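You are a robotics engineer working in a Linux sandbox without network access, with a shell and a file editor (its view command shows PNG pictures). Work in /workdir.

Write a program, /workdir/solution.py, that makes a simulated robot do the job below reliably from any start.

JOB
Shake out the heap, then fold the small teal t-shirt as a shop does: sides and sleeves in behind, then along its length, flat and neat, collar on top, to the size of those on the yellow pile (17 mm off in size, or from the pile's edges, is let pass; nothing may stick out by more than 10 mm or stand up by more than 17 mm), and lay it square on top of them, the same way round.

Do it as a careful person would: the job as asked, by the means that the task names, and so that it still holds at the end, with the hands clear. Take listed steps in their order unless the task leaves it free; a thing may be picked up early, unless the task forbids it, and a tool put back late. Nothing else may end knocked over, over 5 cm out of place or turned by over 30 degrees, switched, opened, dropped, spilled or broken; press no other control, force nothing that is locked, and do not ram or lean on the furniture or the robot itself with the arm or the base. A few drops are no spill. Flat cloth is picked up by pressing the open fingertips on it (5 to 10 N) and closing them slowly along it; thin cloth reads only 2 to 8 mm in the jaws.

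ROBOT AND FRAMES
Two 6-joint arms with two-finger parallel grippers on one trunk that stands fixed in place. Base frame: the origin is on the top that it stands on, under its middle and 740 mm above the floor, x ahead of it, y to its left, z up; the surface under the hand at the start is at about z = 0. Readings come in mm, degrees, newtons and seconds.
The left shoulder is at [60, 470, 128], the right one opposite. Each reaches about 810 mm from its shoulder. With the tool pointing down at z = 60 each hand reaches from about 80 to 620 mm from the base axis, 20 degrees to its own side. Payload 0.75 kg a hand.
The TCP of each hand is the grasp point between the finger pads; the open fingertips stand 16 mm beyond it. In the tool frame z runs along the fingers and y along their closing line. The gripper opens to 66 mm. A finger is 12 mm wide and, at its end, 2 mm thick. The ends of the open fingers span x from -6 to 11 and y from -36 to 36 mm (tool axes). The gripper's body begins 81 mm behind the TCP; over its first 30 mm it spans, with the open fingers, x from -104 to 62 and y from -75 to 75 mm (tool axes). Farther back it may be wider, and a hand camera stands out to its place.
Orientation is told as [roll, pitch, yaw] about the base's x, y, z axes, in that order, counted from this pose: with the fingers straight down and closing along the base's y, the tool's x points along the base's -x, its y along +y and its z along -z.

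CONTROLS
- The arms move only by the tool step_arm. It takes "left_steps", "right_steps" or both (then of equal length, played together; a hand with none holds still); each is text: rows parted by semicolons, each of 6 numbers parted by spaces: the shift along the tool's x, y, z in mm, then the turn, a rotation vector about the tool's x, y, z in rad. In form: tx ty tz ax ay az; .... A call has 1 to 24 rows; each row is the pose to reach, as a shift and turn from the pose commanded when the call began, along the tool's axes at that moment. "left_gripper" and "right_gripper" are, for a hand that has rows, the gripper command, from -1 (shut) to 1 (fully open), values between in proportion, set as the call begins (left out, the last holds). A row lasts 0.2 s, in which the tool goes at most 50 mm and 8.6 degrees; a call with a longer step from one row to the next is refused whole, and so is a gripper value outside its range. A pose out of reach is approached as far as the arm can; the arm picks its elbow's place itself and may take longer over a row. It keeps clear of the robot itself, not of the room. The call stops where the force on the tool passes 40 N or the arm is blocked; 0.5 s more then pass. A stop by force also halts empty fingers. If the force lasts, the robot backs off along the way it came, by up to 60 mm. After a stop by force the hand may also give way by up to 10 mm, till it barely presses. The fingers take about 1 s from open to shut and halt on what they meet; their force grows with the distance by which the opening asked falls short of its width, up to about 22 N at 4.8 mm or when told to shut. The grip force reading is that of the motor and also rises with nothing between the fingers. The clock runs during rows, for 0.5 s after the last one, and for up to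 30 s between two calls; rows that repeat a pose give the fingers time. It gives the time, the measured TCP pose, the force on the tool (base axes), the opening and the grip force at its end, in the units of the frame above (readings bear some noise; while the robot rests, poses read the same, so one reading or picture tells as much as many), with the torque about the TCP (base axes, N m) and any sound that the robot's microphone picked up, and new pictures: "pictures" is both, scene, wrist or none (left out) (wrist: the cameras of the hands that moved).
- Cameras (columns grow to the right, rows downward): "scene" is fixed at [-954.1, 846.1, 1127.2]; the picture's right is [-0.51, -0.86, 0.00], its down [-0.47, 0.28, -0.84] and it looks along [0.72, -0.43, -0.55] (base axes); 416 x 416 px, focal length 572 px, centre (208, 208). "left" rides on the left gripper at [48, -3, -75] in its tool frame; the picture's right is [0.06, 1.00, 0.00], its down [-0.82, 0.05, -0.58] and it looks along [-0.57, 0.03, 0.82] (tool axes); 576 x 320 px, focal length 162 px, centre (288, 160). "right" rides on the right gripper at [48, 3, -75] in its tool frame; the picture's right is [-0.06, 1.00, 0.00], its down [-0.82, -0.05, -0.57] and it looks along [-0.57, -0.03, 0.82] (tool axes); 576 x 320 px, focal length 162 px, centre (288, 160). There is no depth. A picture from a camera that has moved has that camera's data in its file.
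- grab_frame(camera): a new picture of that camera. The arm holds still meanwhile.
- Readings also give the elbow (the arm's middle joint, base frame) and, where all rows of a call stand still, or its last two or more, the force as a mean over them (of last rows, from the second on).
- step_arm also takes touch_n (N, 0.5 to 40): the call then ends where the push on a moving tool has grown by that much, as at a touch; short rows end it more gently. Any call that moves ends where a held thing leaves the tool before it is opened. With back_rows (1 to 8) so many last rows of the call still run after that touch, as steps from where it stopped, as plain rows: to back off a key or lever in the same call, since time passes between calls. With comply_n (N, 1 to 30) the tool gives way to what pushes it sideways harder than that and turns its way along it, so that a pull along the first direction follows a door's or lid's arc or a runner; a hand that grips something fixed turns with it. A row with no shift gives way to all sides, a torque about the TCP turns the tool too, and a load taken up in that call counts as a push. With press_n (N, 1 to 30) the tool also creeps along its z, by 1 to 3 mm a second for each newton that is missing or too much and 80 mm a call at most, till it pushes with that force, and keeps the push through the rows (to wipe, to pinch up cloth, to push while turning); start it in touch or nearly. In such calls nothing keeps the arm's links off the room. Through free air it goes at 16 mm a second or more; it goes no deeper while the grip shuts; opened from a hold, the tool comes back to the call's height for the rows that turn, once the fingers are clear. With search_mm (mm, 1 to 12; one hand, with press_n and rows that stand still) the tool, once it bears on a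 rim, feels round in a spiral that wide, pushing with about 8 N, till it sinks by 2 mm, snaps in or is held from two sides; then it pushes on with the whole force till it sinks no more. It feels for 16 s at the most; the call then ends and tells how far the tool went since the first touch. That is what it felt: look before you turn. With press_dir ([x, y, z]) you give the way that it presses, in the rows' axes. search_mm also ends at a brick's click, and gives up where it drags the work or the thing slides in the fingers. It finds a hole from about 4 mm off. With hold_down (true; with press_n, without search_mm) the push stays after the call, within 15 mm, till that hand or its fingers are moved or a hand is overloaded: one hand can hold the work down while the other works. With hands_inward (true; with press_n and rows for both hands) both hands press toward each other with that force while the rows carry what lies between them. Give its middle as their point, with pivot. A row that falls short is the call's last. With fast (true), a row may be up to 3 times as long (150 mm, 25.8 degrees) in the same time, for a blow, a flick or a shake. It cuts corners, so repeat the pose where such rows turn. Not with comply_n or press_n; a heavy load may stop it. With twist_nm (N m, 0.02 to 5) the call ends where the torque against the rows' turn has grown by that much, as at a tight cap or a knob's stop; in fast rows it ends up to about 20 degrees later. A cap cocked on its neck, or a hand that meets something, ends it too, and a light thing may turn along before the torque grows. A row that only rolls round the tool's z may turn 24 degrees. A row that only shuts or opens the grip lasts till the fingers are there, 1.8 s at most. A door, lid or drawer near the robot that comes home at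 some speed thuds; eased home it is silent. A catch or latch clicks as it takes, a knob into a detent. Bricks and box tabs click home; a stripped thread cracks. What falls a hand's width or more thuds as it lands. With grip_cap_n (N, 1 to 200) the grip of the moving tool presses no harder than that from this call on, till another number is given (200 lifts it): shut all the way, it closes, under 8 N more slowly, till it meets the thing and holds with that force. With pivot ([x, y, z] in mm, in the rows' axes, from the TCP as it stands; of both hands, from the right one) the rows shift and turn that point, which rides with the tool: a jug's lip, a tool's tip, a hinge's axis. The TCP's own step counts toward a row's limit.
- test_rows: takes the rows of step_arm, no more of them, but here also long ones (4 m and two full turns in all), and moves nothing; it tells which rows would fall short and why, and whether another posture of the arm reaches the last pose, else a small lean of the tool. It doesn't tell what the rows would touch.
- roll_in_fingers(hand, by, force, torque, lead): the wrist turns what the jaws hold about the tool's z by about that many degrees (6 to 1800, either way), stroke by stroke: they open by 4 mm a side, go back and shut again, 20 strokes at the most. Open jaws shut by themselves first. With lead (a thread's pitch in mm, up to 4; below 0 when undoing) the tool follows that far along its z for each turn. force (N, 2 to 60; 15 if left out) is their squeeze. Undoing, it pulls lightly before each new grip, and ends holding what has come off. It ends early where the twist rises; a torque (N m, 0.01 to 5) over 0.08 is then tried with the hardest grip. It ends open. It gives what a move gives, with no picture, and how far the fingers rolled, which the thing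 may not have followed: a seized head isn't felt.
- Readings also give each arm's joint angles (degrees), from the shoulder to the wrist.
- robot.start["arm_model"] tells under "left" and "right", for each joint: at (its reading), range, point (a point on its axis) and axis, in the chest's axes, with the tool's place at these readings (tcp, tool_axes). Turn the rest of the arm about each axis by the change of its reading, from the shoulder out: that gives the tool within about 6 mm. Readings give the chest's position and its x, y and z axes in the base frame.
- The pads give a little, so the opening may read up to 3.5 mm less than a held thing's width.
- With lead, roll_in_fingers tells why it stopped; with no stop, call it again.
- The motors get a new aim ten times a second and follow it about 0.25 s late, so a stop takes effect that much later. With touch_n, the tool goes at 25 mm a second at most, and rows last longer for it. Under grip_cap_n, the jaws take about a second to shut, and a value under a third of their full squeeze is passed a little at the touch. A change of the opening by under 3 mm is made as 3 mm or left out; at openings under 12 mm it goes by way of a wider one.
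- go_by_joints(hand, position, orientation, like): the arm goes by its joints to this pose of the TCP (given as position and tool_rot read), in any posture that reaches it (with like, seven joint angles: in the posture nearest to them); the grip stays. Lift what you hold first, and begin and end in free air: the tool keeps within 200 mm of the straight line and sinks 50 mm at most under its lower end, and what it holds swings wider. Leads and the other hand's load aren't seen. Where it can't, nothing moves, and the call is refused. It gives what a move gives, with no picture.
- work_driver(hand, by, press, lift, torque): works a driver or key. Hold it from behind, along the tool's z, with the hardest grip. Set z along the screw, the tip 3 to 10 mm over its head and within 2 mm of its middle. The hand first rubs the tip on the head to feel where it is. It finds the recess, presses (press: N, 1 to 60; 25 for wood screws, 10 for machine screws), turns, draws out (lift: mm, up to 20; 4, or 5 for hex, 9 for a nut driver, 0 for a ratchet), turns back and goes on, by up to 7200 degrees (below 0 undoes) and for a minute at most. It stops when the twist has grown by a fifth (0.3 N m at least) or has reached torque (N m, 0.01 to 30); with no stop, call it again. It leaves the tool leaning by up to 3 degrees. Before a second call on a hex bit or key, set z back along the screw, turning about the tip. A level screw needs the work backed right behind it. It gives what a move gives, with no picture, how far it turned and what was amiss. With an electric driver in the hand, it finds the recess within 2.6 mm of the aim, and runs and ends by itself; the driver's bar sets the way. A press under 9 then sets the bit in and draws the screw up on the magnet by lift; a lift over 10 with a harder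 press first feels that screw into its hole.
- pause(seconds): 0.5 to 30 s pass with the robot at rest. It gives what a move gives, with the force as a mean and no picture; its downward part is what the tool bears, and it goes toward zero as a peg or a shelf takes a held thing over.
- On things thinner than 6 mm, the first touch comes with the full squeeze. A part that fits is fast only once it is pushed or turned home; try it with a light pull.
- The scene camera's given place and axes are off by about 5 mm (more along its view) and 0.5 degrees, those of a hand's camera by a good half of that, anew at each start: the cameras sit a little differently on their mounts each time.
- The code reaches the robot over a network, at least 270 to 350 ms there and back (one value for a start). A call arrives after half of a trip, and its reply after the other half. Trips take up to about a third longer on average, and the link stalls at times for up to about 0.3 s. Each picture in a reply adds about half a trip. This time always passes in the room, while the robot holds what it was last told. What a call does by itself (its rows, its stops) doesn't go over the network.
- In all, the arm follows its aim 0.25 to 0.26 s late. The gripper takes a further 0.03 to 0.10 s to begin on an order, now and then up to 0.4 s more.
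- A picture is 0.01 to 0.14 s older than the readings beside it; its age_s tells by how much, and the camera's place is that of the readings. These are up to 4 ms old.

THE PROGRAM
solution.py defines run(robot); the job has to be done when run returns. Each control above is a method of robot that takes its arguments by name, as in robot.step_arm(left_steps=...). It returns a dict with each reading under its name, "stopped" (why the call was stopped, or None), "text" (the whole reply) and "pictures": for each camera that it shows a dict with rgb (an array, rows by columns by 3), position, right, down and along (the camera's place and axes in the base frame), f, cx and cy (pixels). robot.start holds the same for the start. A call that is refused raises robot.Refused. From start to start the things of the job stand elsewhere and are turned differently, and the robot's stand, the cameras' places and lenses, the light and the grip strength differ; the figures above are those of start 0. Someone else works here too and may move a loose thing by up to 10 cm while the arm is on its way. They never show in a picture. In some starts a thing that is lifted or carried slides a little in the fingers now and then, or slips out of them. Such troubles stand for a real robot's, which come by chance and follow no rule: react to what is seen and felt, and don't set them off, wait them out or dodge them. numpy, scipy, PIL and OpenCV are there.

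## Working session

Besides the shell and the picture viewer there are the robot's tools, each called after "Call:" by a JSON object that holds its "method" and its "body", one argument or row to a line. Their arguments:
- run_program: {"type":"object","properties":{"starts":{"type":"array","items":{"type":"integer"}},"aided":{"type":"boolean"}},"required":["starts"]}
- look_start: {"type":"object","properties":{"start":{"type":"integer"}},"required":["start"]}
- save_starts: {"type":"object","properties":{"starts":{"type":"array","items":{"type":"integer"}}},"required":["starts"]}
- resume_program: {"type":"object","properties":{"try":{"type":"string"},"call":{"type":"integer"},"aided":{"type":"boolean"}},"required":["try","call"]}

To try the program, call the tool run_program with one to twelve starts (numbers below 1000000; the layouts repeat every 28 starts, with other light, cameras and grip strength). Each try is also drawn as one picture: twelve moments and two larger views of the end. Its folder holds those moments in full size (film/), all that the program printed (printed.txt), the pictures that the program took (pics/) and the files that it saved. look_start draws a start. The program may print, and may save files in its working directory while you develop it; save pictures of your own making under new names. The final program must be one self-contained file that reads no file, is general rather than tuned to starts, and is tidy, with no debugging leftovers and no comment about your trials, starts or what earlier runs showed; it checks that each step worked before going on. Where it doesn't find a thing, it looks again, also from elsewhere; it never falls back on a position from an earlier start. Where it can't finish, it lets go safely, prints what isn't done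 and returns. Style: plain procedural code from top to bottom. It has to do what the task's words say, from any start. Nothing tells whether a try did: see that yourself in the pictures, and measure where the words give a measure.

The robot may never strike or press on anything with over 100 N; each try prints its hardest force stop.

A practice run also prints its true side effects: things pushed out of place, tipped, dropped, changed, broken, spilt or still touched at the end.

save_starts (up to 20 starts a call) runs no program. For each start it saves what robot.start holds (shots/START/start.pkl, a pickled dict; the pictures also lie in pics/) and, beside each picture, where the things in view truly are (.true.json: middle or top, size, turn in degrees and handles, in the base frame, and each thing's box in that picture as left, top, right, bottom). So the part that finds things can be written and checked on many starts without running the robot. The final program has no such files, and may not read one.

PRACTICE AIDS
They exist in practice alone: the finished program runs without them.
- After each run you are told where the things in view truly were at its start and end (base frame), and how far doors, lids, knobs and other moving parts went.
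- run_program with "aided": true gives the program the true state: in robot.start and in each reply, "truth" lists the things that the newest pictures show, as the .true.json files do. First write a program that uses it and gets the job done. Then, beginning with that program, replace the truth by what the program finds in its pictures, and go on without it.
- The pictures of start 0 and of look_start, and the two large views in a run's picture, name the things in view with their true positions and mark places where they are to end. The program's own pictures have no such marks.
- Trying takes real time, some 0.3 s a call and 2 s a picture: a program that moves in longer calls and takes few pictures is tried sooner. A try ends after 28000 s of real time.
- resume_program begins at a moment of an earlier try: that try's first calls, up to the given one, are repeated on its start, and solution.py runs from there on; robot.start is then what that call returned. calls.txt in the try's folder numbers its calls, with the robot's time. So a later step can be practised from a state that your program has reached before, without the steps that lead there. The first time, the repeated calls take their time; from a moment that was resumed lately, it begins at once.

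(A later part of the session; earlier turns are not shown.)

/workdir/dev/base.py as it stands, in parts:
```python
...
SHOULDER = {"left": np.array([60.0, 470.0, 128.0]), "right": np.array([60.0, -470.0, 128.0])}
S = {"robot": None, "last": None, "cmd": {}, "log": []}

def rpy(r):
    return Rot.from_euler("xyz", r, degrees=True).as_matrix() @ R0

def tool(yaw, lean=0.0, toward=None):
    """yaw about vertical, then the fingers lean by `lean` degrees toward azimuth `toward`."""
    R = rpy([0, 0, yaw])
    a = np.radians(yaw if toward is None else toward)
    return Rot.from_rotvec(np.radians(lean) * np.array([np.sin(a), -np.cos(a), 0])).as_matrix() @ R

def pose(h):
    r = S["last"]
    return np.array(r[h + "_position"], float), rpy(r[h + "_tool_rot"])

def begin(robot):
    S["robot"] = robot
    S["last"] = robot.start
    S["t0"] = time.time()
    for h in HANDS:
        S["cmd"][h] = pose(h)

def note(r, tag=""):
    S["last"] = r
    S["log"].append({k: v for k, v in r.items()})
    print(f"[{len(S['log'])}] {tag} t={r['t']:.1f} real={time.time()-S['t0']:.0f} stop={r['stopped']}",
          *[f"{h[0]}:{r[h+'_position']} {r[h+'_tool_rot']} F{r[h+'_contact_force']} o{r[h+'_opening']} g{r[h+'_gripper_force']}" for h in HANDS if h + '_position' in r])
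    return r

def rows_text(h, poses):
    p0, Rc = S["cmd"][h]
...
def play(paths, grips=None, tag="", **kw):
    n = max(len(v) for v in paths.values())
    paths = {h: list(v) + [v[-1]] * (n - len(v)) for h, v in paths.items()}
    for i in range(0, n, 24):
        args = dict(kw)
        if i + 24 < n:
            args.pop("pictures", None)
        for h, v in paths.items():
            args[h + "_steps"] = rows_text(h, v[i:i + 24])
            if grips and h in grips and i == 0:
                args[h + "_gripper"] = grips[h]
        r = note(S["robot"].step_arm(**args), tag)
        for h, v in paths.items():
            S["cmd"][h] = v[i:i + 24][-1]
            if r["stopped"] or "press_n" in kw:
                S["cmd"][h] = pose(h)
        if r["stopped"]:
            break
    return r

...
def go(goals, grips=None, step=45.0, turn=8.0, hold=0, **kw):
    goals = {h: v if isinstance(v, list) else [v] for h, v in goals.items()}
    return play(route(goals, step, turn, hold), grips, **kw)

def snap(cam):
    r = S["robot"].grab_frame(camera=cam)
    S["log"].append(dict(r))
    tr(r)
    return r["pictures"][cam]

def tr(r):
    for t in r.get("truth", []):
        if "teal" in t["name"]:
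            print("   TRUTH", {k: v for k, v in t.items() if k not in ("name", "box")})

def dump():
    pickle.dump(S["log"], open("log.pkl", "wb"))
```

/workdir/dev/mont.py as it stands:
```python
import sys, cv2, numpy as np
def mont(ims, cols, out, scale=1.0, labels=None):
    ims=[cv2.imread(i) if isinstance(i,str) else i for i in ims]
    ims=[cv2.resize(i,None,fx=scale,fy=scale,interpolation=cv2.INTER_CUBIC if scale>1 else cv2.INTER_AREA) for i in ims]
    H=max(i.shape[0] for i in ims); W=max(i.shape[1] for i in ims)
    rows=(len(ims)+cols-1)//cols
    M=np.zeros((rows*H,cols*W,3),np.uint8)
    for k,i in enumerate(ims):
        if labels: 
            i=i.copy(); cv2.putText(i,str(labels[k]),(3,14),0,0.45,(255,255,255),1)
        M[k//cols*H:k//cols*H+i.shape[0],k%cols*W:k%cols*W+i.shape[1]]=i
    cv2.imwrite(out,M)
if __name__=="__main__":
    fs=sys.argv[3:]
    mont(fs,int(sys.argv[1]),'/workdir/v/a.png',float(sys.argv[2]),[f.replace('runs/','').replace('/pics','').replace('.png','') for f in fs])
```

```bash
cd /workdir; ls runs; for d in runs/00[5-9]*; do echo $d; cut -c1-330 $d/printed.txt; done
```

```text
002_start6
004_start0
005_start0
005_start13
005_start2
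005_start6
runs/005_start0
[1]  t=2.9 real=5 stop=None l:[285.2, 226.8, 44.7] [0.4, -0.4, -47.5] F[-0.2, -1.0, 1.9] o50.0 g0.0 r:[395.5, -470.6, 202.9] [-0.2, 0.8, 0.1] F[1.6, -0.2, 0.9] o66.0 g0.1
[2]  t=4.7 real=16 stop=None l:[286.4, 225.2, 20.3] [0.6, -0.8, -47.7] F[-0.8, 1.0, 15.0] o49.0 g0.0 r:[395.5, -470.6, 202.8] [-0.2, 0.8, 0.1] F[1.8, -0.1, 0.5] o66.0 g0.0
[3]  t=6.3 real=26 stop=None l:[286.1, 225.5, 20.4] [0.5, -0.7, -47.5] F[0.3, 0.0, 8.3] o49.0 g0.0 r:[395.5, -470.6, 202.8] [-0.2, 0.8, 0.1] F[2.0, -1.2, 1.2] o66.0 g0.1
[4]  t=9.8 real=48 stop=None l:[287.0, 225.2, 18.8] [0.5, -1.0, -47.6] F[-0.9, -1.6, 10.0] o3.2 g21.4 r:[395.5, -470.6, 202.7] [-0.2, 0.8, 0.1] F[1.2, -0.3, 1.1] o66.0 g0.1
[5]  t=14.4 real=79 stop=None l:[287.4, 122.0, 562.6] [-2.2, -54.6, -55.4] F[-0.6, 1.3, -3.4] o3.1 g21.8 r:[301.8, -302.2, 299.1] [-0.7, -44.7, 60.3] F[3.9, 0.6, 3.2] o66.0 g0.0
   TRUTH {'centre': [279.0, 102.0, 303.0], 'corners': [[213.0, 50.0, 252.0], [342.0, 34.0, 288.0], [321.0, 165.0, 174.0], [174.0, 115.0, 129.0]], 'top_z': 574.0, 'own_corners': [[190.0, 121.0, 97.0], [213.0, 50.0, 252.0], [295.0, 107.0, 564.0], [290.0, 64.0, 105.0]], 'lies_open': 0.13, 'neck': [335.0, 43.0, 335.0]}
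runs/005_start13
[1]  t=2.9 real=5 stop=None l:[284.2, 227.5, 44.0] [0.4, 0.0, -47.4] F[-0.8, 0.0, 2.5] o50.0 g0.0 r:[395.5, -470.5, 203.5] [-0.1, 0.7, 0.1] F[1.4, -0.7, 1.1] o65.9 g0.0
[2]  t=4.3 real=14 stop=None l:[285.8, 225.3, 21.9] [0.4, -0.7, -47.8] F[-1.9, 2.2, 18.0] o49.8 g0.0 r:[395.5, -470.5, 203.4] [-0.1, 0.7, 0.1] F[0.7, 0.2, 1.2] o65.9 g0.2
[3]  t=5.9 real=24 stop=None l:[285.5, 226.4, 22.4] [0.4, -0.4, -47.3] F[1.0, -2.1, 7.0] o50.0 g0.0 r:[395.5, -470.5, 203.4] [-0.1, 0.7, 0.1] F[0.8, 0.8, 0.6] o65.9 g0.0
[4]  t=12.9 real=66 stop=None l:[286.1, 226.5, 20.3] [0.4, -0.7, -47.6] F[-0.8, 0.6, 10.1] o2.9 g10.7 r:[395.5, -470.5, 203.3] [-0.1, 0.7, 0.1] F[0.5, 0.7, 0.0] o65.9 g0.0
[5]  t=17.6 real=101 stop=None l:[283.0, 122.2, 567.3] [-2.1, -55.5, -55.7] F[-1.3, 1.7, -2.7] o2.9 g9.6 r:[300.6, -300.8, 298.9] [-0.3, -44.6, 60.2] F[3.6, 0.2, 2.6] o65.9 g0.1
   TRUTH {'centre': [276.0, 98.0, 300.0], 'corners': [[209.0, 34.0, 251.0], [370.0, 62.0, 381.0], [337.0, 119.0, 175.0], [202.0, 162.0, 150.0]], 'top_z': 574.0, 'own_corners': [[242.0, 163.0, 87.0], [201.0, 40.0, 251.0], [298.0, 104.0, 552.0], [247.0, 58.0, 106.0]], 'lies_open': 0.13, 'neck': [341.0, 51.0, 335.0]}
runs/005_start2
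[1]  t=3.1 real=6 stop=None l:[234.1, 228.2, 45.0] [0.5, -0.4, -54.6] F[1.0, -0.1, 3.3] o50.0 g0.1 r:[395.7, -469.6, 203.1] [-0.1, 0.8, -0.1] F[-0.2, 0.6, 0.8] o66.0 g0.1
[2]  t=4.5 real=16 stop=None l:[236.0, 225.7, 23.5] [0.5, -1.3, -54.7] F[-0.8, 2.4, 18.4] o49.8 g0.1 r:[395.7, -469.5, 203.0] [-0.1, 0.8, -0.1] F[1.2, -0.1, 1.1] o66.0 g0.0
[3]  t=6.6 real=33 stop=None l:[233.8, 227.3, 24.2] [0.3, -0.7, -54.7] F[-0.8, 0.2, 3.5] o49.2 g0.2 r:[395.7, -469.5, 203.0] [-0.1, 0.8, -0.1] F[1.4, -0.5, 1.1] o66.0 g0.1
[4]  t=13.6 real=96 stop=None l:[233.4, 226.2, 22.4] [0.2, -0.7, -55.0] F[-0.2, 0.5, 10.0] o8.2 g10.5 r:[395.7, -469.4, 202.9] [-0.1, 0.7, -0.1] F[-0.1, -0.4, 1.3] o66.0 g0.1
[5]  t=18.2 real=133 stop=None l:[274.7, 119.2, 575.1] [-0.1, -57.3, -58.8] F[-1.1, 1.9, -2.2] o7.2 g7.9 r:[301.1, -300.7, 300.2] [-0.7, -44.5, 60.3] F[3.6, -0.6, 3.9] o66.0 g0.0
   TRUTH {'centre': [279.0, 87.0, 431.0], 'corners': [[266.0, 1.0, 377.0], [358.0, 70.0, 292.0], [274.0, 172.0, 421.0], [188.0, 102.0, 347.0]], 'top_z': 592.0, 'own_corners': [[260.0, 165.0, 335.0], [288.0, 91.0, 231.0], [266.0, 52.0, 255.0], [319.0, 114.0, 522.0]], 'lies_open': 0.11, 'neck': [312.0, 46.0, 417.0]}
runs/005_start6
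[1]  t=2.9 real=6 stop=None l:[285.8, 228.1, 43.8] [0.7, 0.1, -47.5] F[0.1, -0.1, 3.2] o50.1 g0.2 r:[395.1, -469.5, 203.1] [0.1, 0.9, 0.0] F[1.7, 0.3, -0.5] o66.0 g0.0
[2]  t=4.4 real=17 stop=None l:[288.0, 226.7, 23.3] [0.7, -0.9, -47.8] F[-1.4, 1.6, 18.1] o49.8 g0.1 r:[395.1, -469.5, 203.1] [0.1, 0.9, 0.0] F[0.1, -1.8, 0.5] o66.0 g0.0
[3]  t=6.6 real=34 stop=None l:[287.9, 229.2, 24.1] [0.6, -0.4, -47.2] F[0.0, 0.3, 6.4] o49.8 g0.1 r:[395.1, -469.5, 203.1] [0.1, 0.9, 0.0] F[0.3, 0.0, 1.1] o66.0 g0.1
[4]  t=13.7 real=91 stop=None l:[286.7, 227.9, 21.7] [0.6, -0.5, -47.6] F[-1.6, -0.3, 9.6] o7.5 g9.0 r:[395.0, -469.5, 203.0] [0.0, 0.9, 0.0] F[0.7, 0.0, -0.4] o66.0 g0.0
[5]  t=18.3 real=126 stop=None l:[284.4, 124.8, 566.9] [-2.0, -55.4, -55.5] F[-0.7, 2.2, -4.4] o6.9 g7.6 r:[301.2, -300.4, 298.7] [-0.8, -44.5, 60.3] F[4.0, 0.5, 4.6] o66.0 g0.2
   TRUTH {'centre': [296.0, 98.0, 399.0], 'corners': [[319.0, 7.0, 348.0], [372.0, 93.0, 508.0], [283.0, 177.0, 277.0], [260.0, 18.0, 284.0]], 'top_z': 576.0, 'own_corners': [[355.0, 95.0, 341.0], [245.0, 118.0, 195.0], [306.0, 108.0, 201.0], [325.0, 129.0, 499.0]], 'lies_open': 0.12, 'neck': [322.0, 46.0, 387.0]}
```

```bash
cd /workdir; python3 -c "
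import pickle
for s in (0,2):
    L=pickle.load(open(f'runs/005_start{s}/log.pkl','rb'))
    for i in (2,3,4): print([l for l in L[i]['text'].split('\n') if not any(l.startswith(k) for k in ('left_','right_','chest'))], L[i]['left_joint angles'])
"; cd runs; python3 ../dev/mont.py 3 1.0 005_start0/pics/00{3,4}_left.png 005_start0/pics/005_right.png 005_start2/pics/005_right.png 005_start6/pics/005_right.png  005_start13/pics/005_right.png 005_start{0,6,13}/pics/005_scene.png
```

```text
['t: 6.3', "left joints allow a turn about the tool's z of: [170.0, -170.0]"] [47.5, 8.5, 0.0, 122.2, -0.7, 48.6, 0.5]
['t: 9.8', "left joints allow a turn about the tool's z of: [170.0, -170.0]"] [47.5, 8.7, 0.0, 122.3, -0.6, 48.0, 0.2]
['t: 14.4', 'left hand out of reach, approached as far as the arm can: row 18 (row 18: the arm is stretched; short by 37.0 mm and 6.0 degrees)', "left joints allow a turn about the tool's z of: [170.0, -170.0]", "right joints allow a turn about the tool's z of: [220.0, -120.0]"] [56.1, 12.2, 0.0, 13.8, 1.7, 99.5, 0.6]
['t: 6.6', "left joints allow a turn about the tool's z of: [170.0, -170.0]"] [54.5, 2.7, 0.0, 129.3, -0.4, 47.3, 0.0]
['t: 13.6', "left joints allow a turn about the tool's z of: [170.0, -170.0]"] [54.7, 3.0, 0.0, 129.4, -0.3, 46.9, -0.1]
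['t: 18.2', 'left hand out of reach, approached as far as the arm can: row 18 (row 18: the arm is stretched; short by 22.0 mm and 4.0 degrees)', "left joints allow a turn about the tool's z of: [170.0, -170.0]", "right joints allow a turn about the tool's z of: [220.0, -120.0]"] [58.3, 11.1, 0.0, 13.8, 0.5, 97.8, -0.2][ WARN:0@0.021] global loadsave.cpp:275 findDecoder imread_('005_start0/pics/004_left.png'): can't open/read file: check file path/integrity
[ WARN:0@0.021] global loadsave.cpp:275 findDecoder imread_('005_start0/pics/005_right.png'): can't open/read file: check file path/integrity
[ WARN:0@0.021] global loadsave.cpp:275 findDecoder imread_('005_start2/pics/005_right.png'): can't open/read file: check file path/integrity
[ WARN:0@0.021] global loadsave.cpp:275 findDecoder imread_('005_start6/pics/005_right.png'): can't open/read file: check file path/integrity
[ WARN:0@0.021] global loadsave.cpp:275 findDecoder imread_('005_start13/pics/005_right.png'): can't open/read file: check file path/integrity
[ WARN:0@0.022] global loadsave.cpp:275 findDecoder imread_('005_start0/pics/005_scene.png'): can't open/read file: check file path/integrity
[ WARN:0@0.022] global loadsave.cpp:275 findDecoder imread_('005_start6/pics/005_scene.png'): can't open/read file: check file path/integrity
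[ WARN:0@0.022] global loadsave.cpp:275 findDecoder imread_('005_start13/pics/005_scene.png'): can't open/read file: check file path/integrity
Traceback (most recent call last):
  File "/workdir/runs/../dev/mont.py", line 15, in <module>
    mont(fs,int(sys.argv[1]),'/workdir/v/a.png',float(sys.argv[2]),[f.replace('runs/','').replace('/pics','').replace('.png','') for f in fs])
    ~~~~^^^^^^^^^^^^^^^^^^^^^^^^^^^^^^^^^^^^^^^^^^^^^^^^^^^^^^^^^^^^^^^^^^^^^^^^^^^^^^^^^^^^^^^^^^^^^^^^^^^^^^^^^^^^^^^^^^^^^^^^^^^^^^^^^^^^^^
  File "/workdir/runs/../dev/mont.py", line 4, in mont
    ims=[cv2.resize(i,None,fx=scale,fy=scale,interpolation=cv2.INTER_CUBIC if scale>1 else cv2.INTER_AREA) for i in ims]
         ~~~~~~~~~~^^^^^^^^^^^^^^^^^^^^^^^^^^^^^^^^^^^^^^^^^^^^^^^^^^^^^^^^^^^^^^^^^^^^^^^^^^^^^^^^^^^^^^^
cv2.error: OpenCV(4.12.0) /io/opencv/modules/imgproc/src/resize.cpp:4208: error: (-215:Assertion failed) !ssize.empty() in function 'resize'
```

View /workdir/v/a.png

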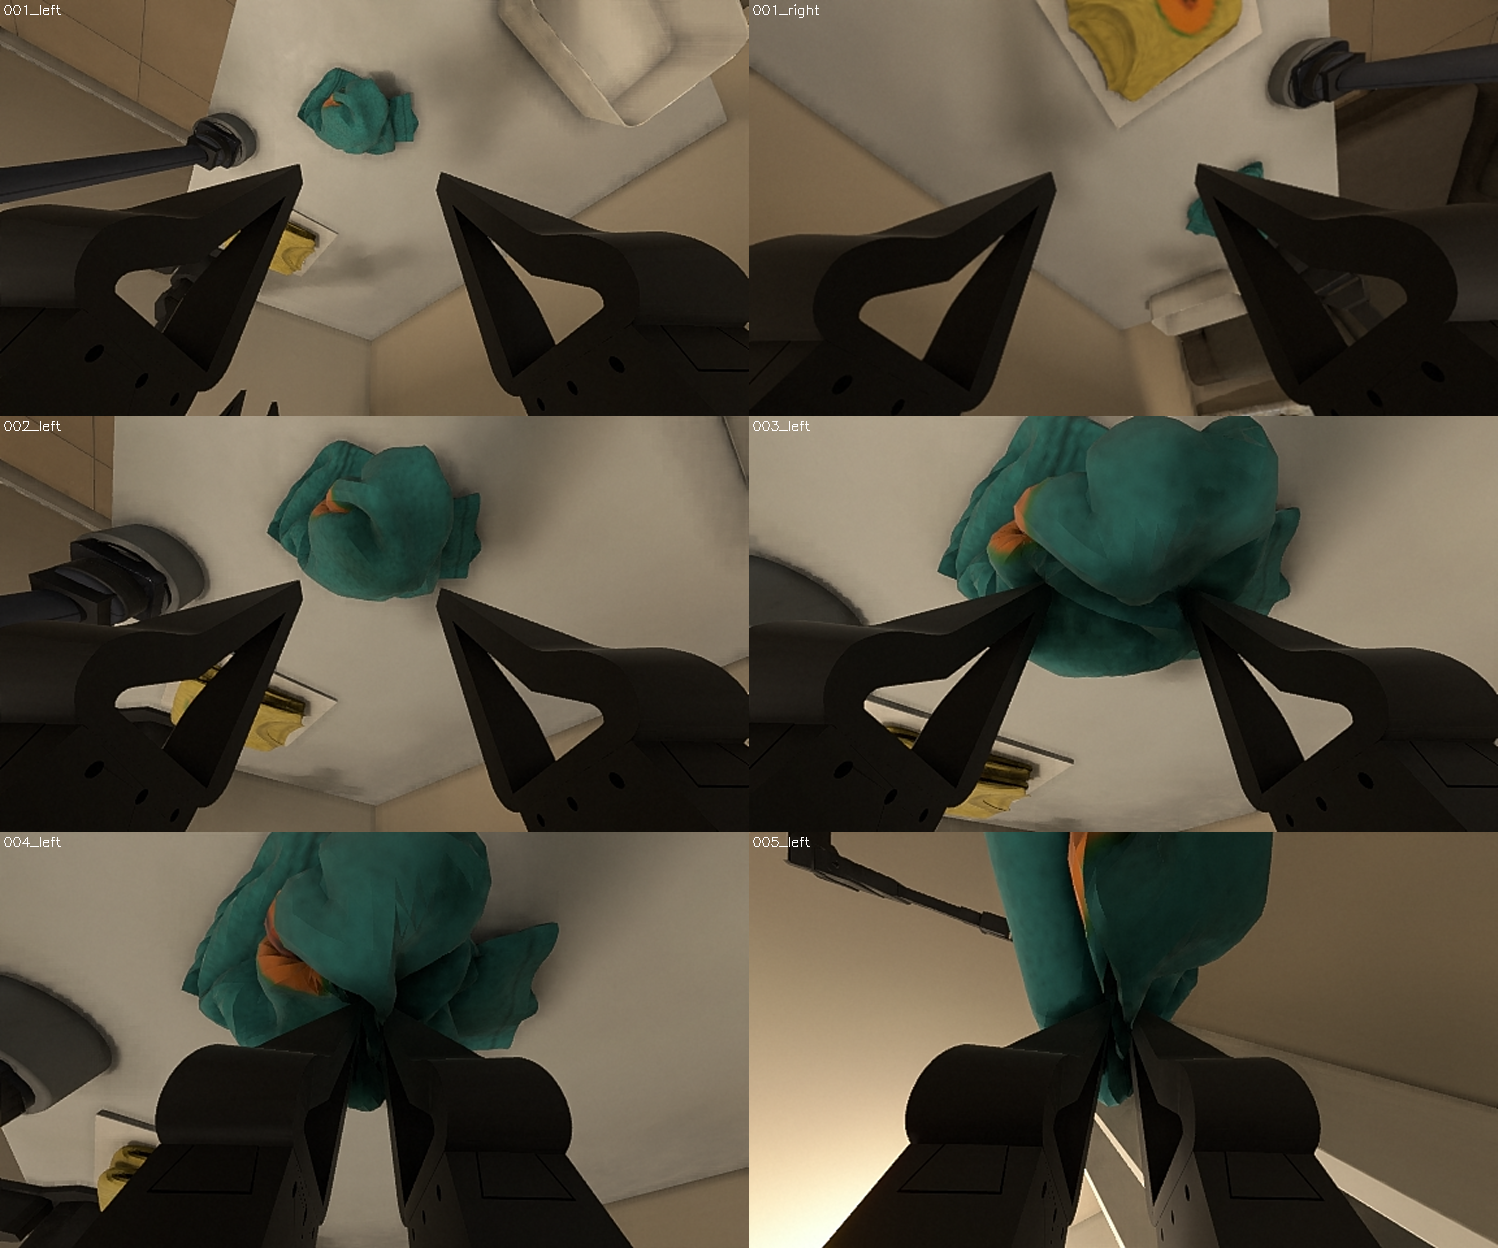

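```bash
cd /workdir/runs; rm ../v/a.png; ls 005_start0/pics/*.png; python3 ../dev/mont.py 3 1.0 005_start0/pics/00{2,3}_left.png 005_start{0,2,6,13}/pics/004_right.png 005_start{0,6,13}/pics/004_scene.png
```

```text
005_start0/pics/000_left.png
005_start0/pics/000_right.png
005_start0/pics/000_scene.png
005_start0/pics/001_left.png
005_start0/pics/003_left.png
005_start0/pics/005_left.png
005_start0/pics/006_left.png
005_start0/pics/006_right.png
005_start0/pics/006_scene.png[ WARN:0@0.010] global loadsave.cpp:275 findDecoder imread_('005_start0/pics/002_left.png'): can't open/read file: check file path/integrity
[ WARN:0@0.018] global loadsave.cpp:275 findDecoder imread_('005_start0/pics/004_right.png'): can't open/read file: check file path/integrity
[ WARN:0@0.018] global loadsave.cpp:275 findDecoder imread_('005_start2/pics/004_right.png'): can't open/read file: check file path/integrity
[ WARN:0@0.018] global loadsave.cpp:275 findDecoder imread_('005_start6/pics/004_right.png'): can't open/read file: check file path/integrity
[ WARN:0@0.018] global loadsave.cpp:275 findDecoder imread_('005_start13/pics/004_right.png'): can't open/read file: check file path/integrity
[ WARN:0@0.018] global loadsave.cpp:275 findDecoder imread_('005_start0/pics/004_scene.png'): can't open/read file: check file path/integrity
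[ WARN:0@0.018] global loadsave.cpp:275 findDecoder imread_('005_start6/pics/004_scene.png'): can't open/read file: check file path/integrity
[ WARN:0@0.018] global loadsave.cpp:275 findDecoder imread_('005_start13/pics/004_scene.png'): can't open/read file: check file path/integrity
Traceback (most recent call last):
  File "/workdir/runs/../dev/mont.py", line 15, in <module>
    mont(fs,int(sys.argv[1]),'/workdir/v/a.png',float(sys.argv[2]),[f.replace('runs/','').replace('/pics','').replace('.png','') for f in fs])
    ~~~~^^^^^^^^^^^^^^^^^^^^^^^^^^^^^^^^^^^^^^^^^^^^^^^^^^^^^^^^^^^^^^^^^^^^^^^^^^^^^^^^^^^^^^^^^^^^^^^^^^^^^^^^^^^^^^^^^^^^^^^^^^^^^^^^^^^^^^
  File "/workdir/runs/../dev/mont.py", line 4, in mont
    ims=[cv2.resize(i,None,fx=scale,fy=scale,interpolation=cv2.INTER_CUBIC if scale>1 else cv2.INTER_AREA) for i in ims]
         ~~~~~~~~~~^^^^^^^^^^^^^^^^^^^^^^^^^^^^^^^^^^^^^^^^^^^^^^^^^^^^^^^^^^^^^^^^^^^^^^^^^^^^^^^^^^^^^^^
cv2.error: OpenCV(4.12.0) /io/opencv/modules/imgproc/src/resize.cpp:4208: error: (-215:Assertion failed) !ssize.empty() in function 'resize'
```

View /workdir/v/a.png

```text
The path /workdir/v/a.png does not exist. Please provide a valid path.
```

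```bash
cd /workdir/runs; python3 ../dev/mont.py 3 1.0 005_start0/pics/00{3,5}_left.png 005_start{0,2,6,13}/pics/006_right.png 005_start{0,6,13}/pics/006_scene.png 2>&1 | tail -2 | cut -c1-200
```

```text
cv2.error: OpenCV(4.12.0) /io/opencv/modules/imgproc/src/resize.cpp:4208: error: (-215:Assertion failed) !ssize.empty() in function 'resize'
```

View /workdir/v/a.png

```text
The path /workdir/v/a.png does not exist. Please provide a valid path.
```

```bash
cd /workdir; cat > dev/vw.py <<'EOF'
import sys, pickle, glob, numpy as np, cv2
sys.path.insert(0,'/workdir/dev')
from mont import mont
def load(run): return pickle.load(open(f'/workdir/runs/{run}/log.pkl','rb'))
def pics(run, cams=None):
    out=[]
    for i,r in enumerate(load(run)):
        for c,p in (r.get('pictures') or {}).items():
            if cams is None or c in cams: out.append((f'{run} {i+1} {c}',p))
    return out
def show(ps, cols=3, scale=1.0):
    mont([np.ascontiguousarray(p['rgb'][...,::-1]) for _,p in ps],cols,'/workdir/v/a.png',scale,[l for l,_ in ps])
EOF
python3 -c "
import sys; sys.path.insert(0,'dev')
from vw import *
ps=pics('005_start0',['left'])[1:3]+[pics(f'005_start{s}',['right'])[-1] for s in (0,2,6,13)]+[pics(f'005_start{s}',['scene'])[-1] for s in (0,6,13)]
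show(ps)"
```

```text
(no output)
```

View /workdir/v/a.png

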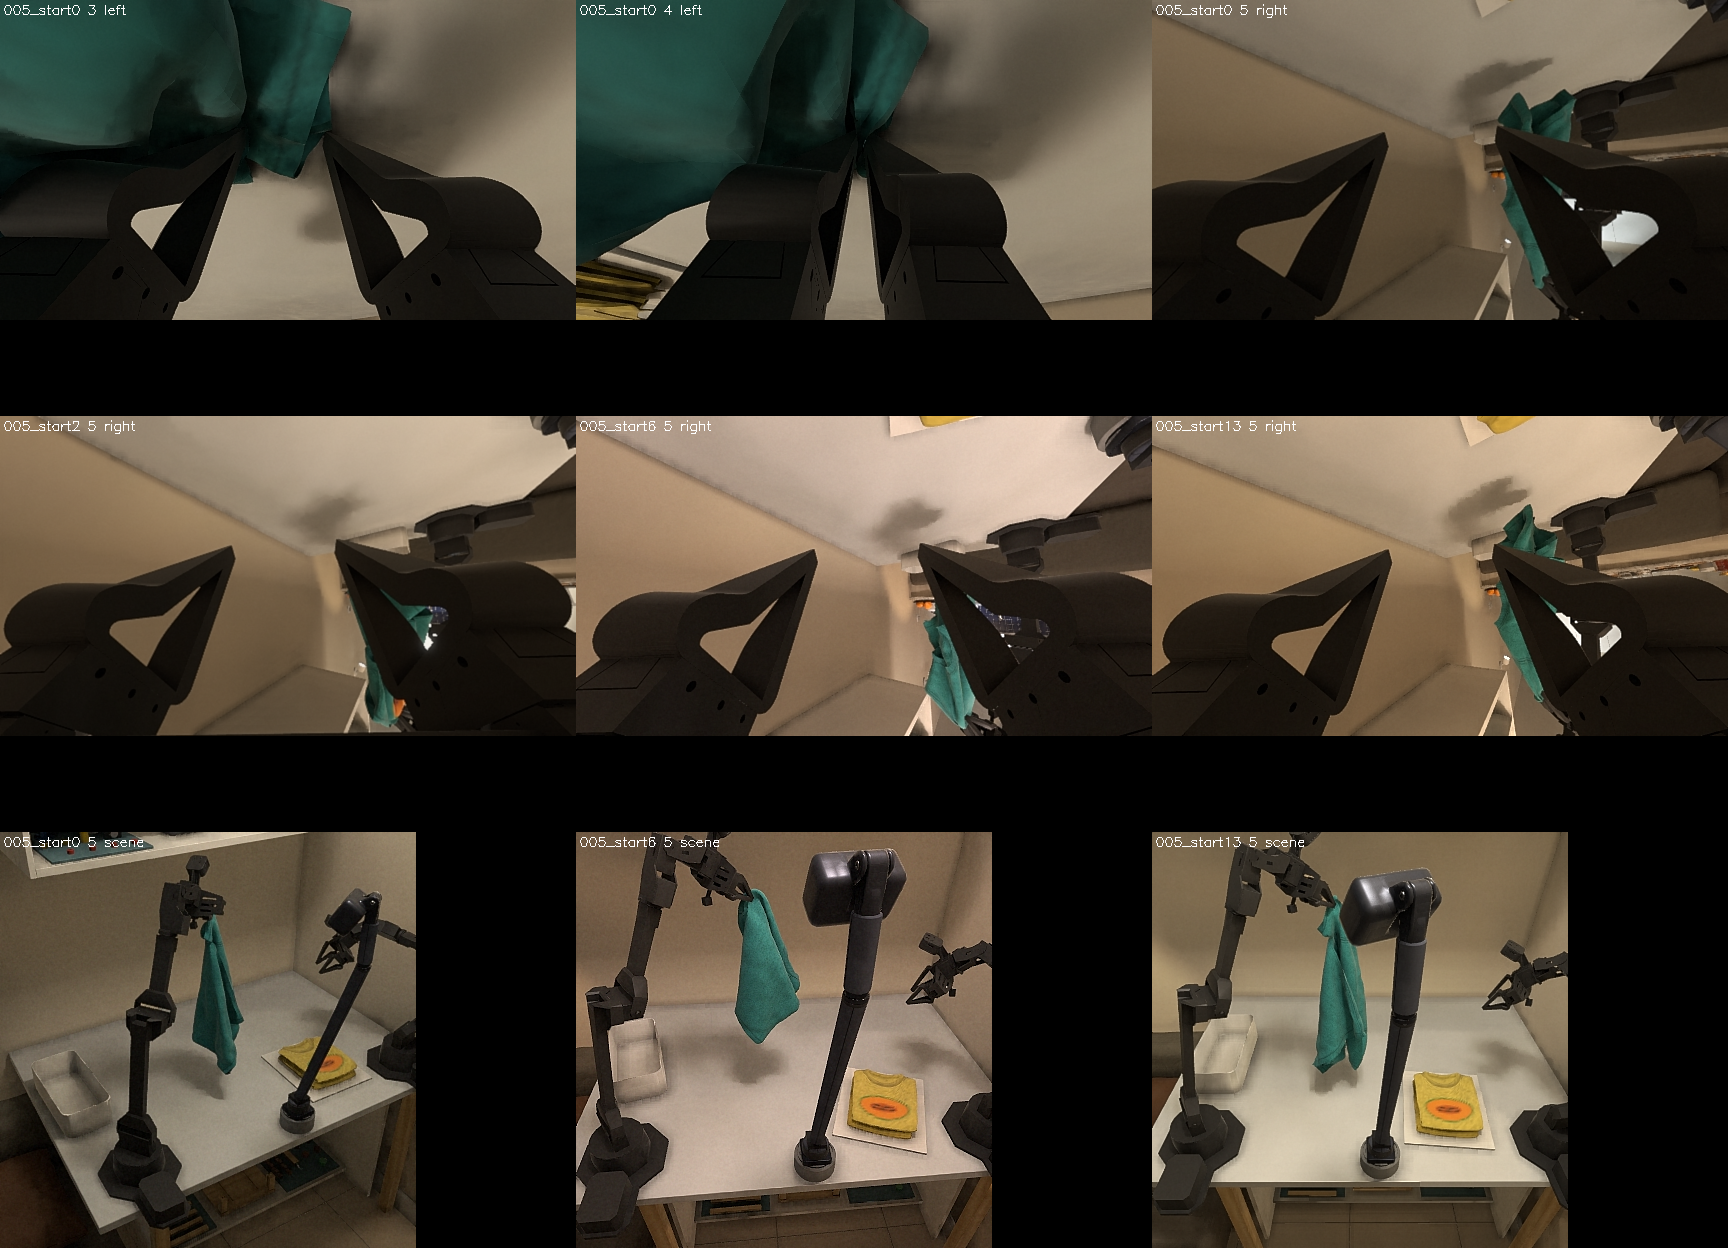

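```bash
cd /workdir; python3 - <<'EOF'
s=open('dev/base.py').read()
s=s.replace('''    print(f"[{len(S['log'])}] {tag}''','''    say(f"[{len(S['log'])}] {tag}''').replace('''print("   TRUTH"''','''say("   TRUTH"''')
s=s.replace('''def rpy(r):''','''def say(*a):
    with open("trace.txt", "a") as f:
        print(*a, file=f)

def teal(r):
    return [t for t in r["truth"] if "teal" in t["name"]][0]

def azim(h, p):
    d = np.array(p[:2]) - SHOULDER[h][:2]
    return np.degrees(np.arctan2(d[1], d[0]))

def rpy(r):''')
s=s.replace('''    return r

def rows_text''','''    for k in r:
        if "out of reach" in k or "sound" in k: say("      ", k, r[k])
    if r.get("pictures"): tr(r)
    return r

def rows_text''')
s=s.replace('''if r["stopped"] or "press_n" in kw:''','''if r["stopped"] or "press_n" in kw or np.linalg.norm(pose(h)[0] - S["cmd"][h][0]) > 25:''')
open('dev/base.py','w').write(s)
EOF
cat > dev/e3.py <<'EOF'
def run(robot):
    begin(robot)
    go({"left": ([300, 100, 600], tool(-57, 80))}, hold=8, pictures="scene")
    S["robot"].pause(seconds=2)
    snap("scene")
    t = teal(S["log"][-1])
    p = np.array(t["own_corners"][3]) + [0, 0, 15]
    yaw = azim("right", p)
    R = tool(yaw, 75)
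    u = np.array([np.cos(np.radians(yaw)), np.sin(np.radians(yaw)), 0])
    r = go({"right": (p - 130 * u, R)}, pictures="both")
    p = np.array(teal(r)["own_corners"][3]) + [0, 0, 15]
    r = go({"right": (p + 5 * u, R)}, step=30, pictures="both")
    r = go({"right": (None, None)}, {"right": -1}, pictures="both")
    r = go({"left": [([300, 200, 480], tool(-70, 60)), ([300, 225, 480], tool(-70, 60))], "right": [([300, -120, 400], tool(70, 60)), ([300, -215, 480], tool(70, 60))]}, hold=5, pictures="both")
    dump()
EOF
cat dev/base.py dev/e3.py > solution.py
```

```text
(no output)
```

Call:
{"method": "resume_program", "body": {
  "try": "005_start0",
  "call": 5,
  "aided": true
}}

```text
start 0: the program ran to its end; ended at 28 s after 7 calls; force stops 0; side effects: child shirt is still touched; picture: runs/006_start0/film.png
truly, at the start (base frame, mm): small teal t-shirt middle [190.0, 198.0, 37.0], its own corners (two of the hem, then the upper outer ends) [[197.0, 131.0, 1.0], [188.0, 189.0, 2.0], [297.0, 232.0, 1.0], [116.0, 143.0, 1.0]], the middle of its top edge [213.0, 241.0, 7.0], 18% lying open; washing basket middle [416.0, 529.0, 45.0], turned -178.0 degrees; folded yellow t-shirt middle [185.0, -220.0, 39.0], turned -89.0 degrees; folded yellow t-shirt middle [183.0, -217.0, 18.0], turned -92.0 degrees; right ironing board middle [182.0, -217.0, 4.0], turned -91.0 degrees
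truly, at the end (base frame, mm): small teal t-shirt middle [304.0, 78.0, 311.0], its own corners (two of the hem, then the upper outer ends) [[270.0, 132.0, 96.0], [236.0, 125.0, 249.0], [313.0, 87.0, 576.0], [270.0, 28.0, 113.0]], the middle of its top edge [352.0, 50.0, 342.0], 9% lying open; folded yellow t-shirt middle [185.0, -220.0, 39.0], turned -89.0 degrees; folded yellow t-shirt middle [183.0, -217.0, 18.0], turned -92.0 degrees; right ironing board middle [182.0, -217.0, 4.0], turned -91.0 degrees; blender chassis middle [625.0, 20.0, 744.0], turned -90.0 degrees
```

```bash
cd /workdir; d=$(ls runs | tail -1); echo $d; cut -c1-330 runs/$d/trace.txt; cat runs/$d/calls.txt; python3 -c "
import sys; sys.path.insert(0,'dev')
from vw import *
show(pics('$d')[-9:])"
```

```text
006_start0
[1]  t=18.1 real=14 stop=None l:[301.8, 94.8, 592.4] [0.1, -79.2, -57.0] F[3.6, -5.3, 7.9] o3.1 g21.7 r:[301.7, -302.1, 298.8] [-0.6, -44.7, 60.3] F[2.8, 0.0, 3.4] o66.0 g0.0
   TRUTH {'centre': [305.0, 76.0, 334.0], 'corners': [[297.0, 0.0, 214.0], [380.0, 57.0, 407.0], [273.0, 147.0, 129.0], [233.0, 115.0, 272.0]], 'top_z': 610.0, 'own_corners': [[269.0, 140.0, 121.0], [233.0, 115.0, 272.0], [312.0, 78.0, 599.0], [288.0, 30.0, 135.0]], 'lies_open': 0.1, 'neck': [362.0, 41.0, 367.0]}
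   TRUTH {'centre': [302.0, 79.0, 334.0], 'corners': [[295.0, 6.0, 212.0], [378.0, 61.0, 406.0], [270.0, 154.0, 130.0], [231.0, 123.0, 274.0]], 'top_z': 610.0, 'own_corners': [[266.0, 147.0, 123.0], [231.0, 123.0, 274.0], [311.0, 78.0, 599.0], [281.0, 37.0, 135.0]], 'lies_open': 0.1, 'neck': [361.0, 46.0, 366.0]}
[3]  t=22.8 real=29 stop=stopped in row 3 (right hand): the arm was blocked (upper arm on something outside); the commanded pose is now the measured one l:[301.4, 95.0, 592.4] [0.2, -79.2, -57.1] F[-0.5, 1.8, -2.9] o3.1 g21.9 r:[292.9, -270.8, 270.7] [0.1, -48.9, 59.9] F[-2.7, -0.4, -3.8] o66.0 g0.1
   TRUTH {'centre': [303.0, 80.0, 334.0], 'corners': [[295.0, 6.0, 212.0], [381.0, 69.0, 410.0], [265.0, 152.0, 130.0], [228.0, 117.0, 274.0]], 'top_z': 610.0, 'own_corners': [[262.0, 145.0, 123.0], [228.0, 117.0, 274.0], [311.0, 78.0, 599.0], [284.0, 37.0, 135.0]], 'lies_open': 0.11, 'neck': [362.0, 45.0, 366.0]}
[4]  t=24.3 real=36 stop=stopped in row 3 (right hand): the arm was blocked (upper arm on something outside); the commanded pose is now the measured one l:[301.5, 95.0, 592.4] [0.2, -79.2, -57.1] F[-1.2, 1.7, -2.4] o3.1 g21.8 r:[308.7, -268.1, 266.7] [-0.3, -51.1, 56.5] F[0.4, 2.1, -2.4] o66.0 g0.0
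   TRUTH {'centre': [303.0, 79.0, 334.0], 'corners': [[294.0, 5.0, 212.0], [379.0, 59.0, 406.0], [267.0, 152.0, 130.0], [230.0, 119.0, 274.0]], 'top_z': 611.0, 'own_corners': [[264.0, 145.0, 123.0], [230.0, 119.0, 274.0], [311.0, 78.0, 599.0], [284.0, 37.0, 135.0]], 'lies_open': 0.11, 'neck': [361.0, 44.0, 366.0]}
[5]  t=26.4 real=42 stop=None l:[301.5, 95.0, 592.5] [0.2, -79.2, -57.1] F[-0.2, 1.2, -2.5] o3.1 g22.2 r:[308.8, -268.5, 267.1] [-0.4, -51.1, 56.5] F[0.6, 1.8, -2.5] o0.0 g17.6
   TRUTH {'centre': [304.0, 79.0, 334.0], 'corners': [[315.0, 9.0, 243.0], [380.0, 108.0, 197.0], [246.0, 150.0, 153.0], [248.0, 69.0, 257.0]], 'top_z': 611.0, 'own_corners': [[265.0, 145.0, 122.0], [230.0, 118.0, 273.0], [311.0, 78.0, 599.0], [285.0, 37.0, 135.0]], 'lies_open': 0.11, 'neck': [362.0, 44.0, 366.0]}
[6]  t=28.0 real=50 stop=stopped in row 3 (right hand): the arm was blocked (upper arm on something outside); the commanded pose is now the measured one l:[303.5, 103.8, 568.4] [2.7, -75.4, -61.8] F[-3.2, 3.9, -6.9] o3.1 g22.2 r:[317.0, -259.7, 289.0] [0.0, -52.6, 55.4] F[4.4, 1.7, 2.7] o0.0 g17.2
   TRUTH {'centre': [308.0, 112.0, 311.0], 'corners': [[359.0, 57.0, 383.0], [391.0, 153.0, 181.0], [260.0, 207.0, 129.0], [241.0, 152.0, 249.0]], 'top_z': 586.0, 'own_corners': [[272.0, 204.0, 107.0], [239.0, 161.0, 253.0], [313.0, 86.0, 574.0], [292.0, 101.0, 108.0]], 'lies_open': 0.11, 'neck': [362.0, 71.0, 343.0]}
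1 2.9 s step_arm
2 4.7 s step_arm
3 6.3 s step_arm
4 9.8 s step_arm
5 14.4 s step_arm
6 18.1 s step_arm
7 21.0 s pause
8 21.2 s grab_frame
9 22.8 s step_arm
10 24.3 s step_arm
11 26.4 s step_arm
12 28.0 s step_arm
```

View /workdir/v/a.png

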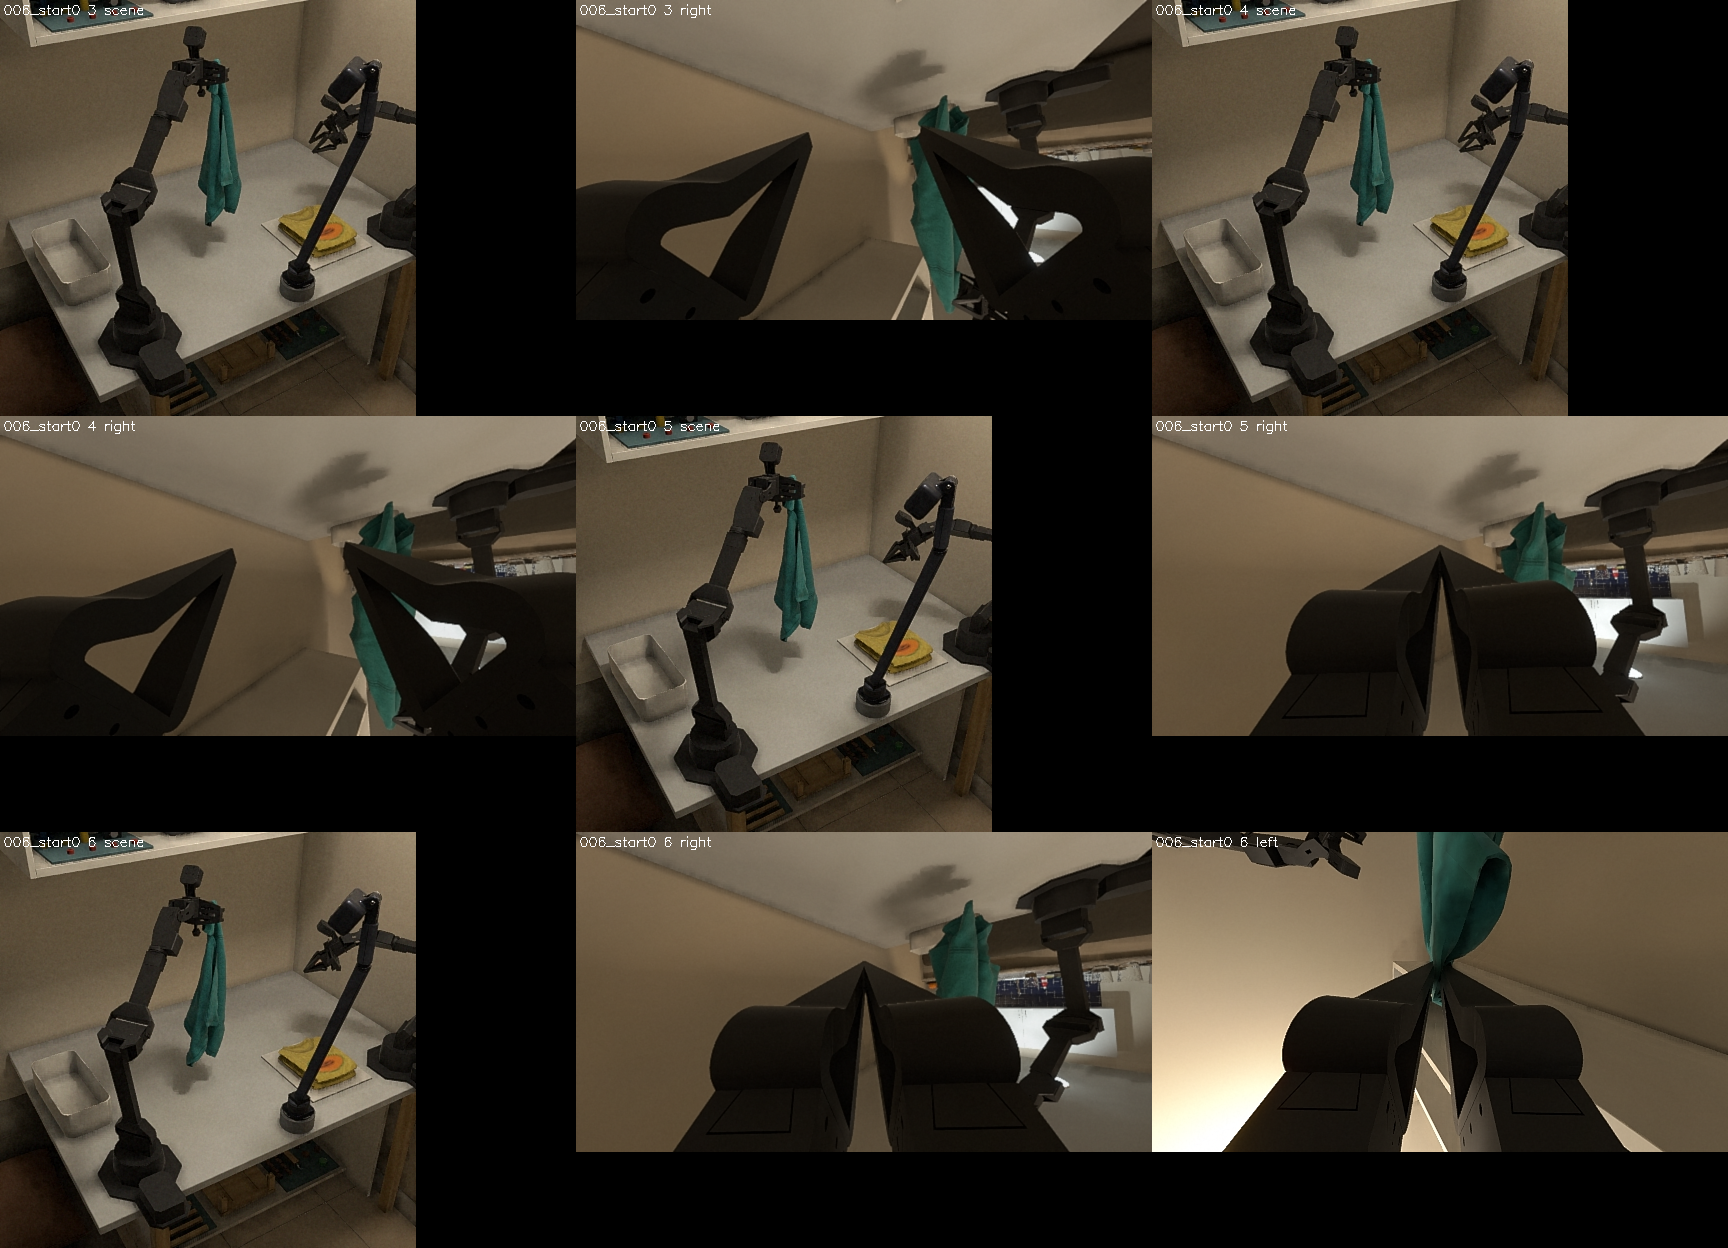

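```bash
cd /workdir; cat >> dev/vw.py <<'EOF'
def project(p, X):
    d=np.asarray(X,float)-p['position']
    z=d@p['along']
    z=np.where(z>1,z,1e-6)
    return np.stack([p['cx']+p['f']*(d@p['right'])/z, p['cy']+p['f']*(d@p['down'])/z],-1)
def ortho(p, z=0, x=(-150,800), y=(-750,750), res=2.5, grid=True):
    xs=np.arange(x[1],x[0],-res); ys=np.arange(y[1],y[0],-res)
    X=np.stack(list(np.meshgrid(xs,ys,indexing='ij'))+[np.full((len(xs),len(ys)),z)],-1)
    uv=(project(p,X)-0.5).astype(np.float32)
    im=cv2.remap(np.ascontiguousarray(p['rgb'][...,::-1]),uv[...,0],uv[...,1],cv2.INTER_CUBIC)
    if grid:
        for gx in range(-100,801,100):
            for gy in range(-700,701,100):
                cv2.circle(im,(int((y[1]-gy)/res),int((x[1]-gx)/res)),1 if gx or gy else 3,(0,0,255),-1)
    return im
EOF
python3 -c "
import sys; sys.path.insert(0,'dev')
from vw import *
ims=[ortho(pickle.load(open(f'shots/{i}/start.pkl','rb'))['pictures']['scene']) for i in (0,6,13,17,24,28)]
mont(ims,3,'v/a.png')
L=load('006_start0')
print(L[2]['right_elbow'],L[3]['right_elbow'],L[5]['right_elbow'], L[2]['right_joint angles'])
"
```

```text
[-56.9, -520.8, 406.0] [-51.0, -519.9, 407.9] [-44.2, -520.0, 411.1] [23.6, -35.9, 0.0, 126.6, 34.5, 52.1, -48.8]
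```

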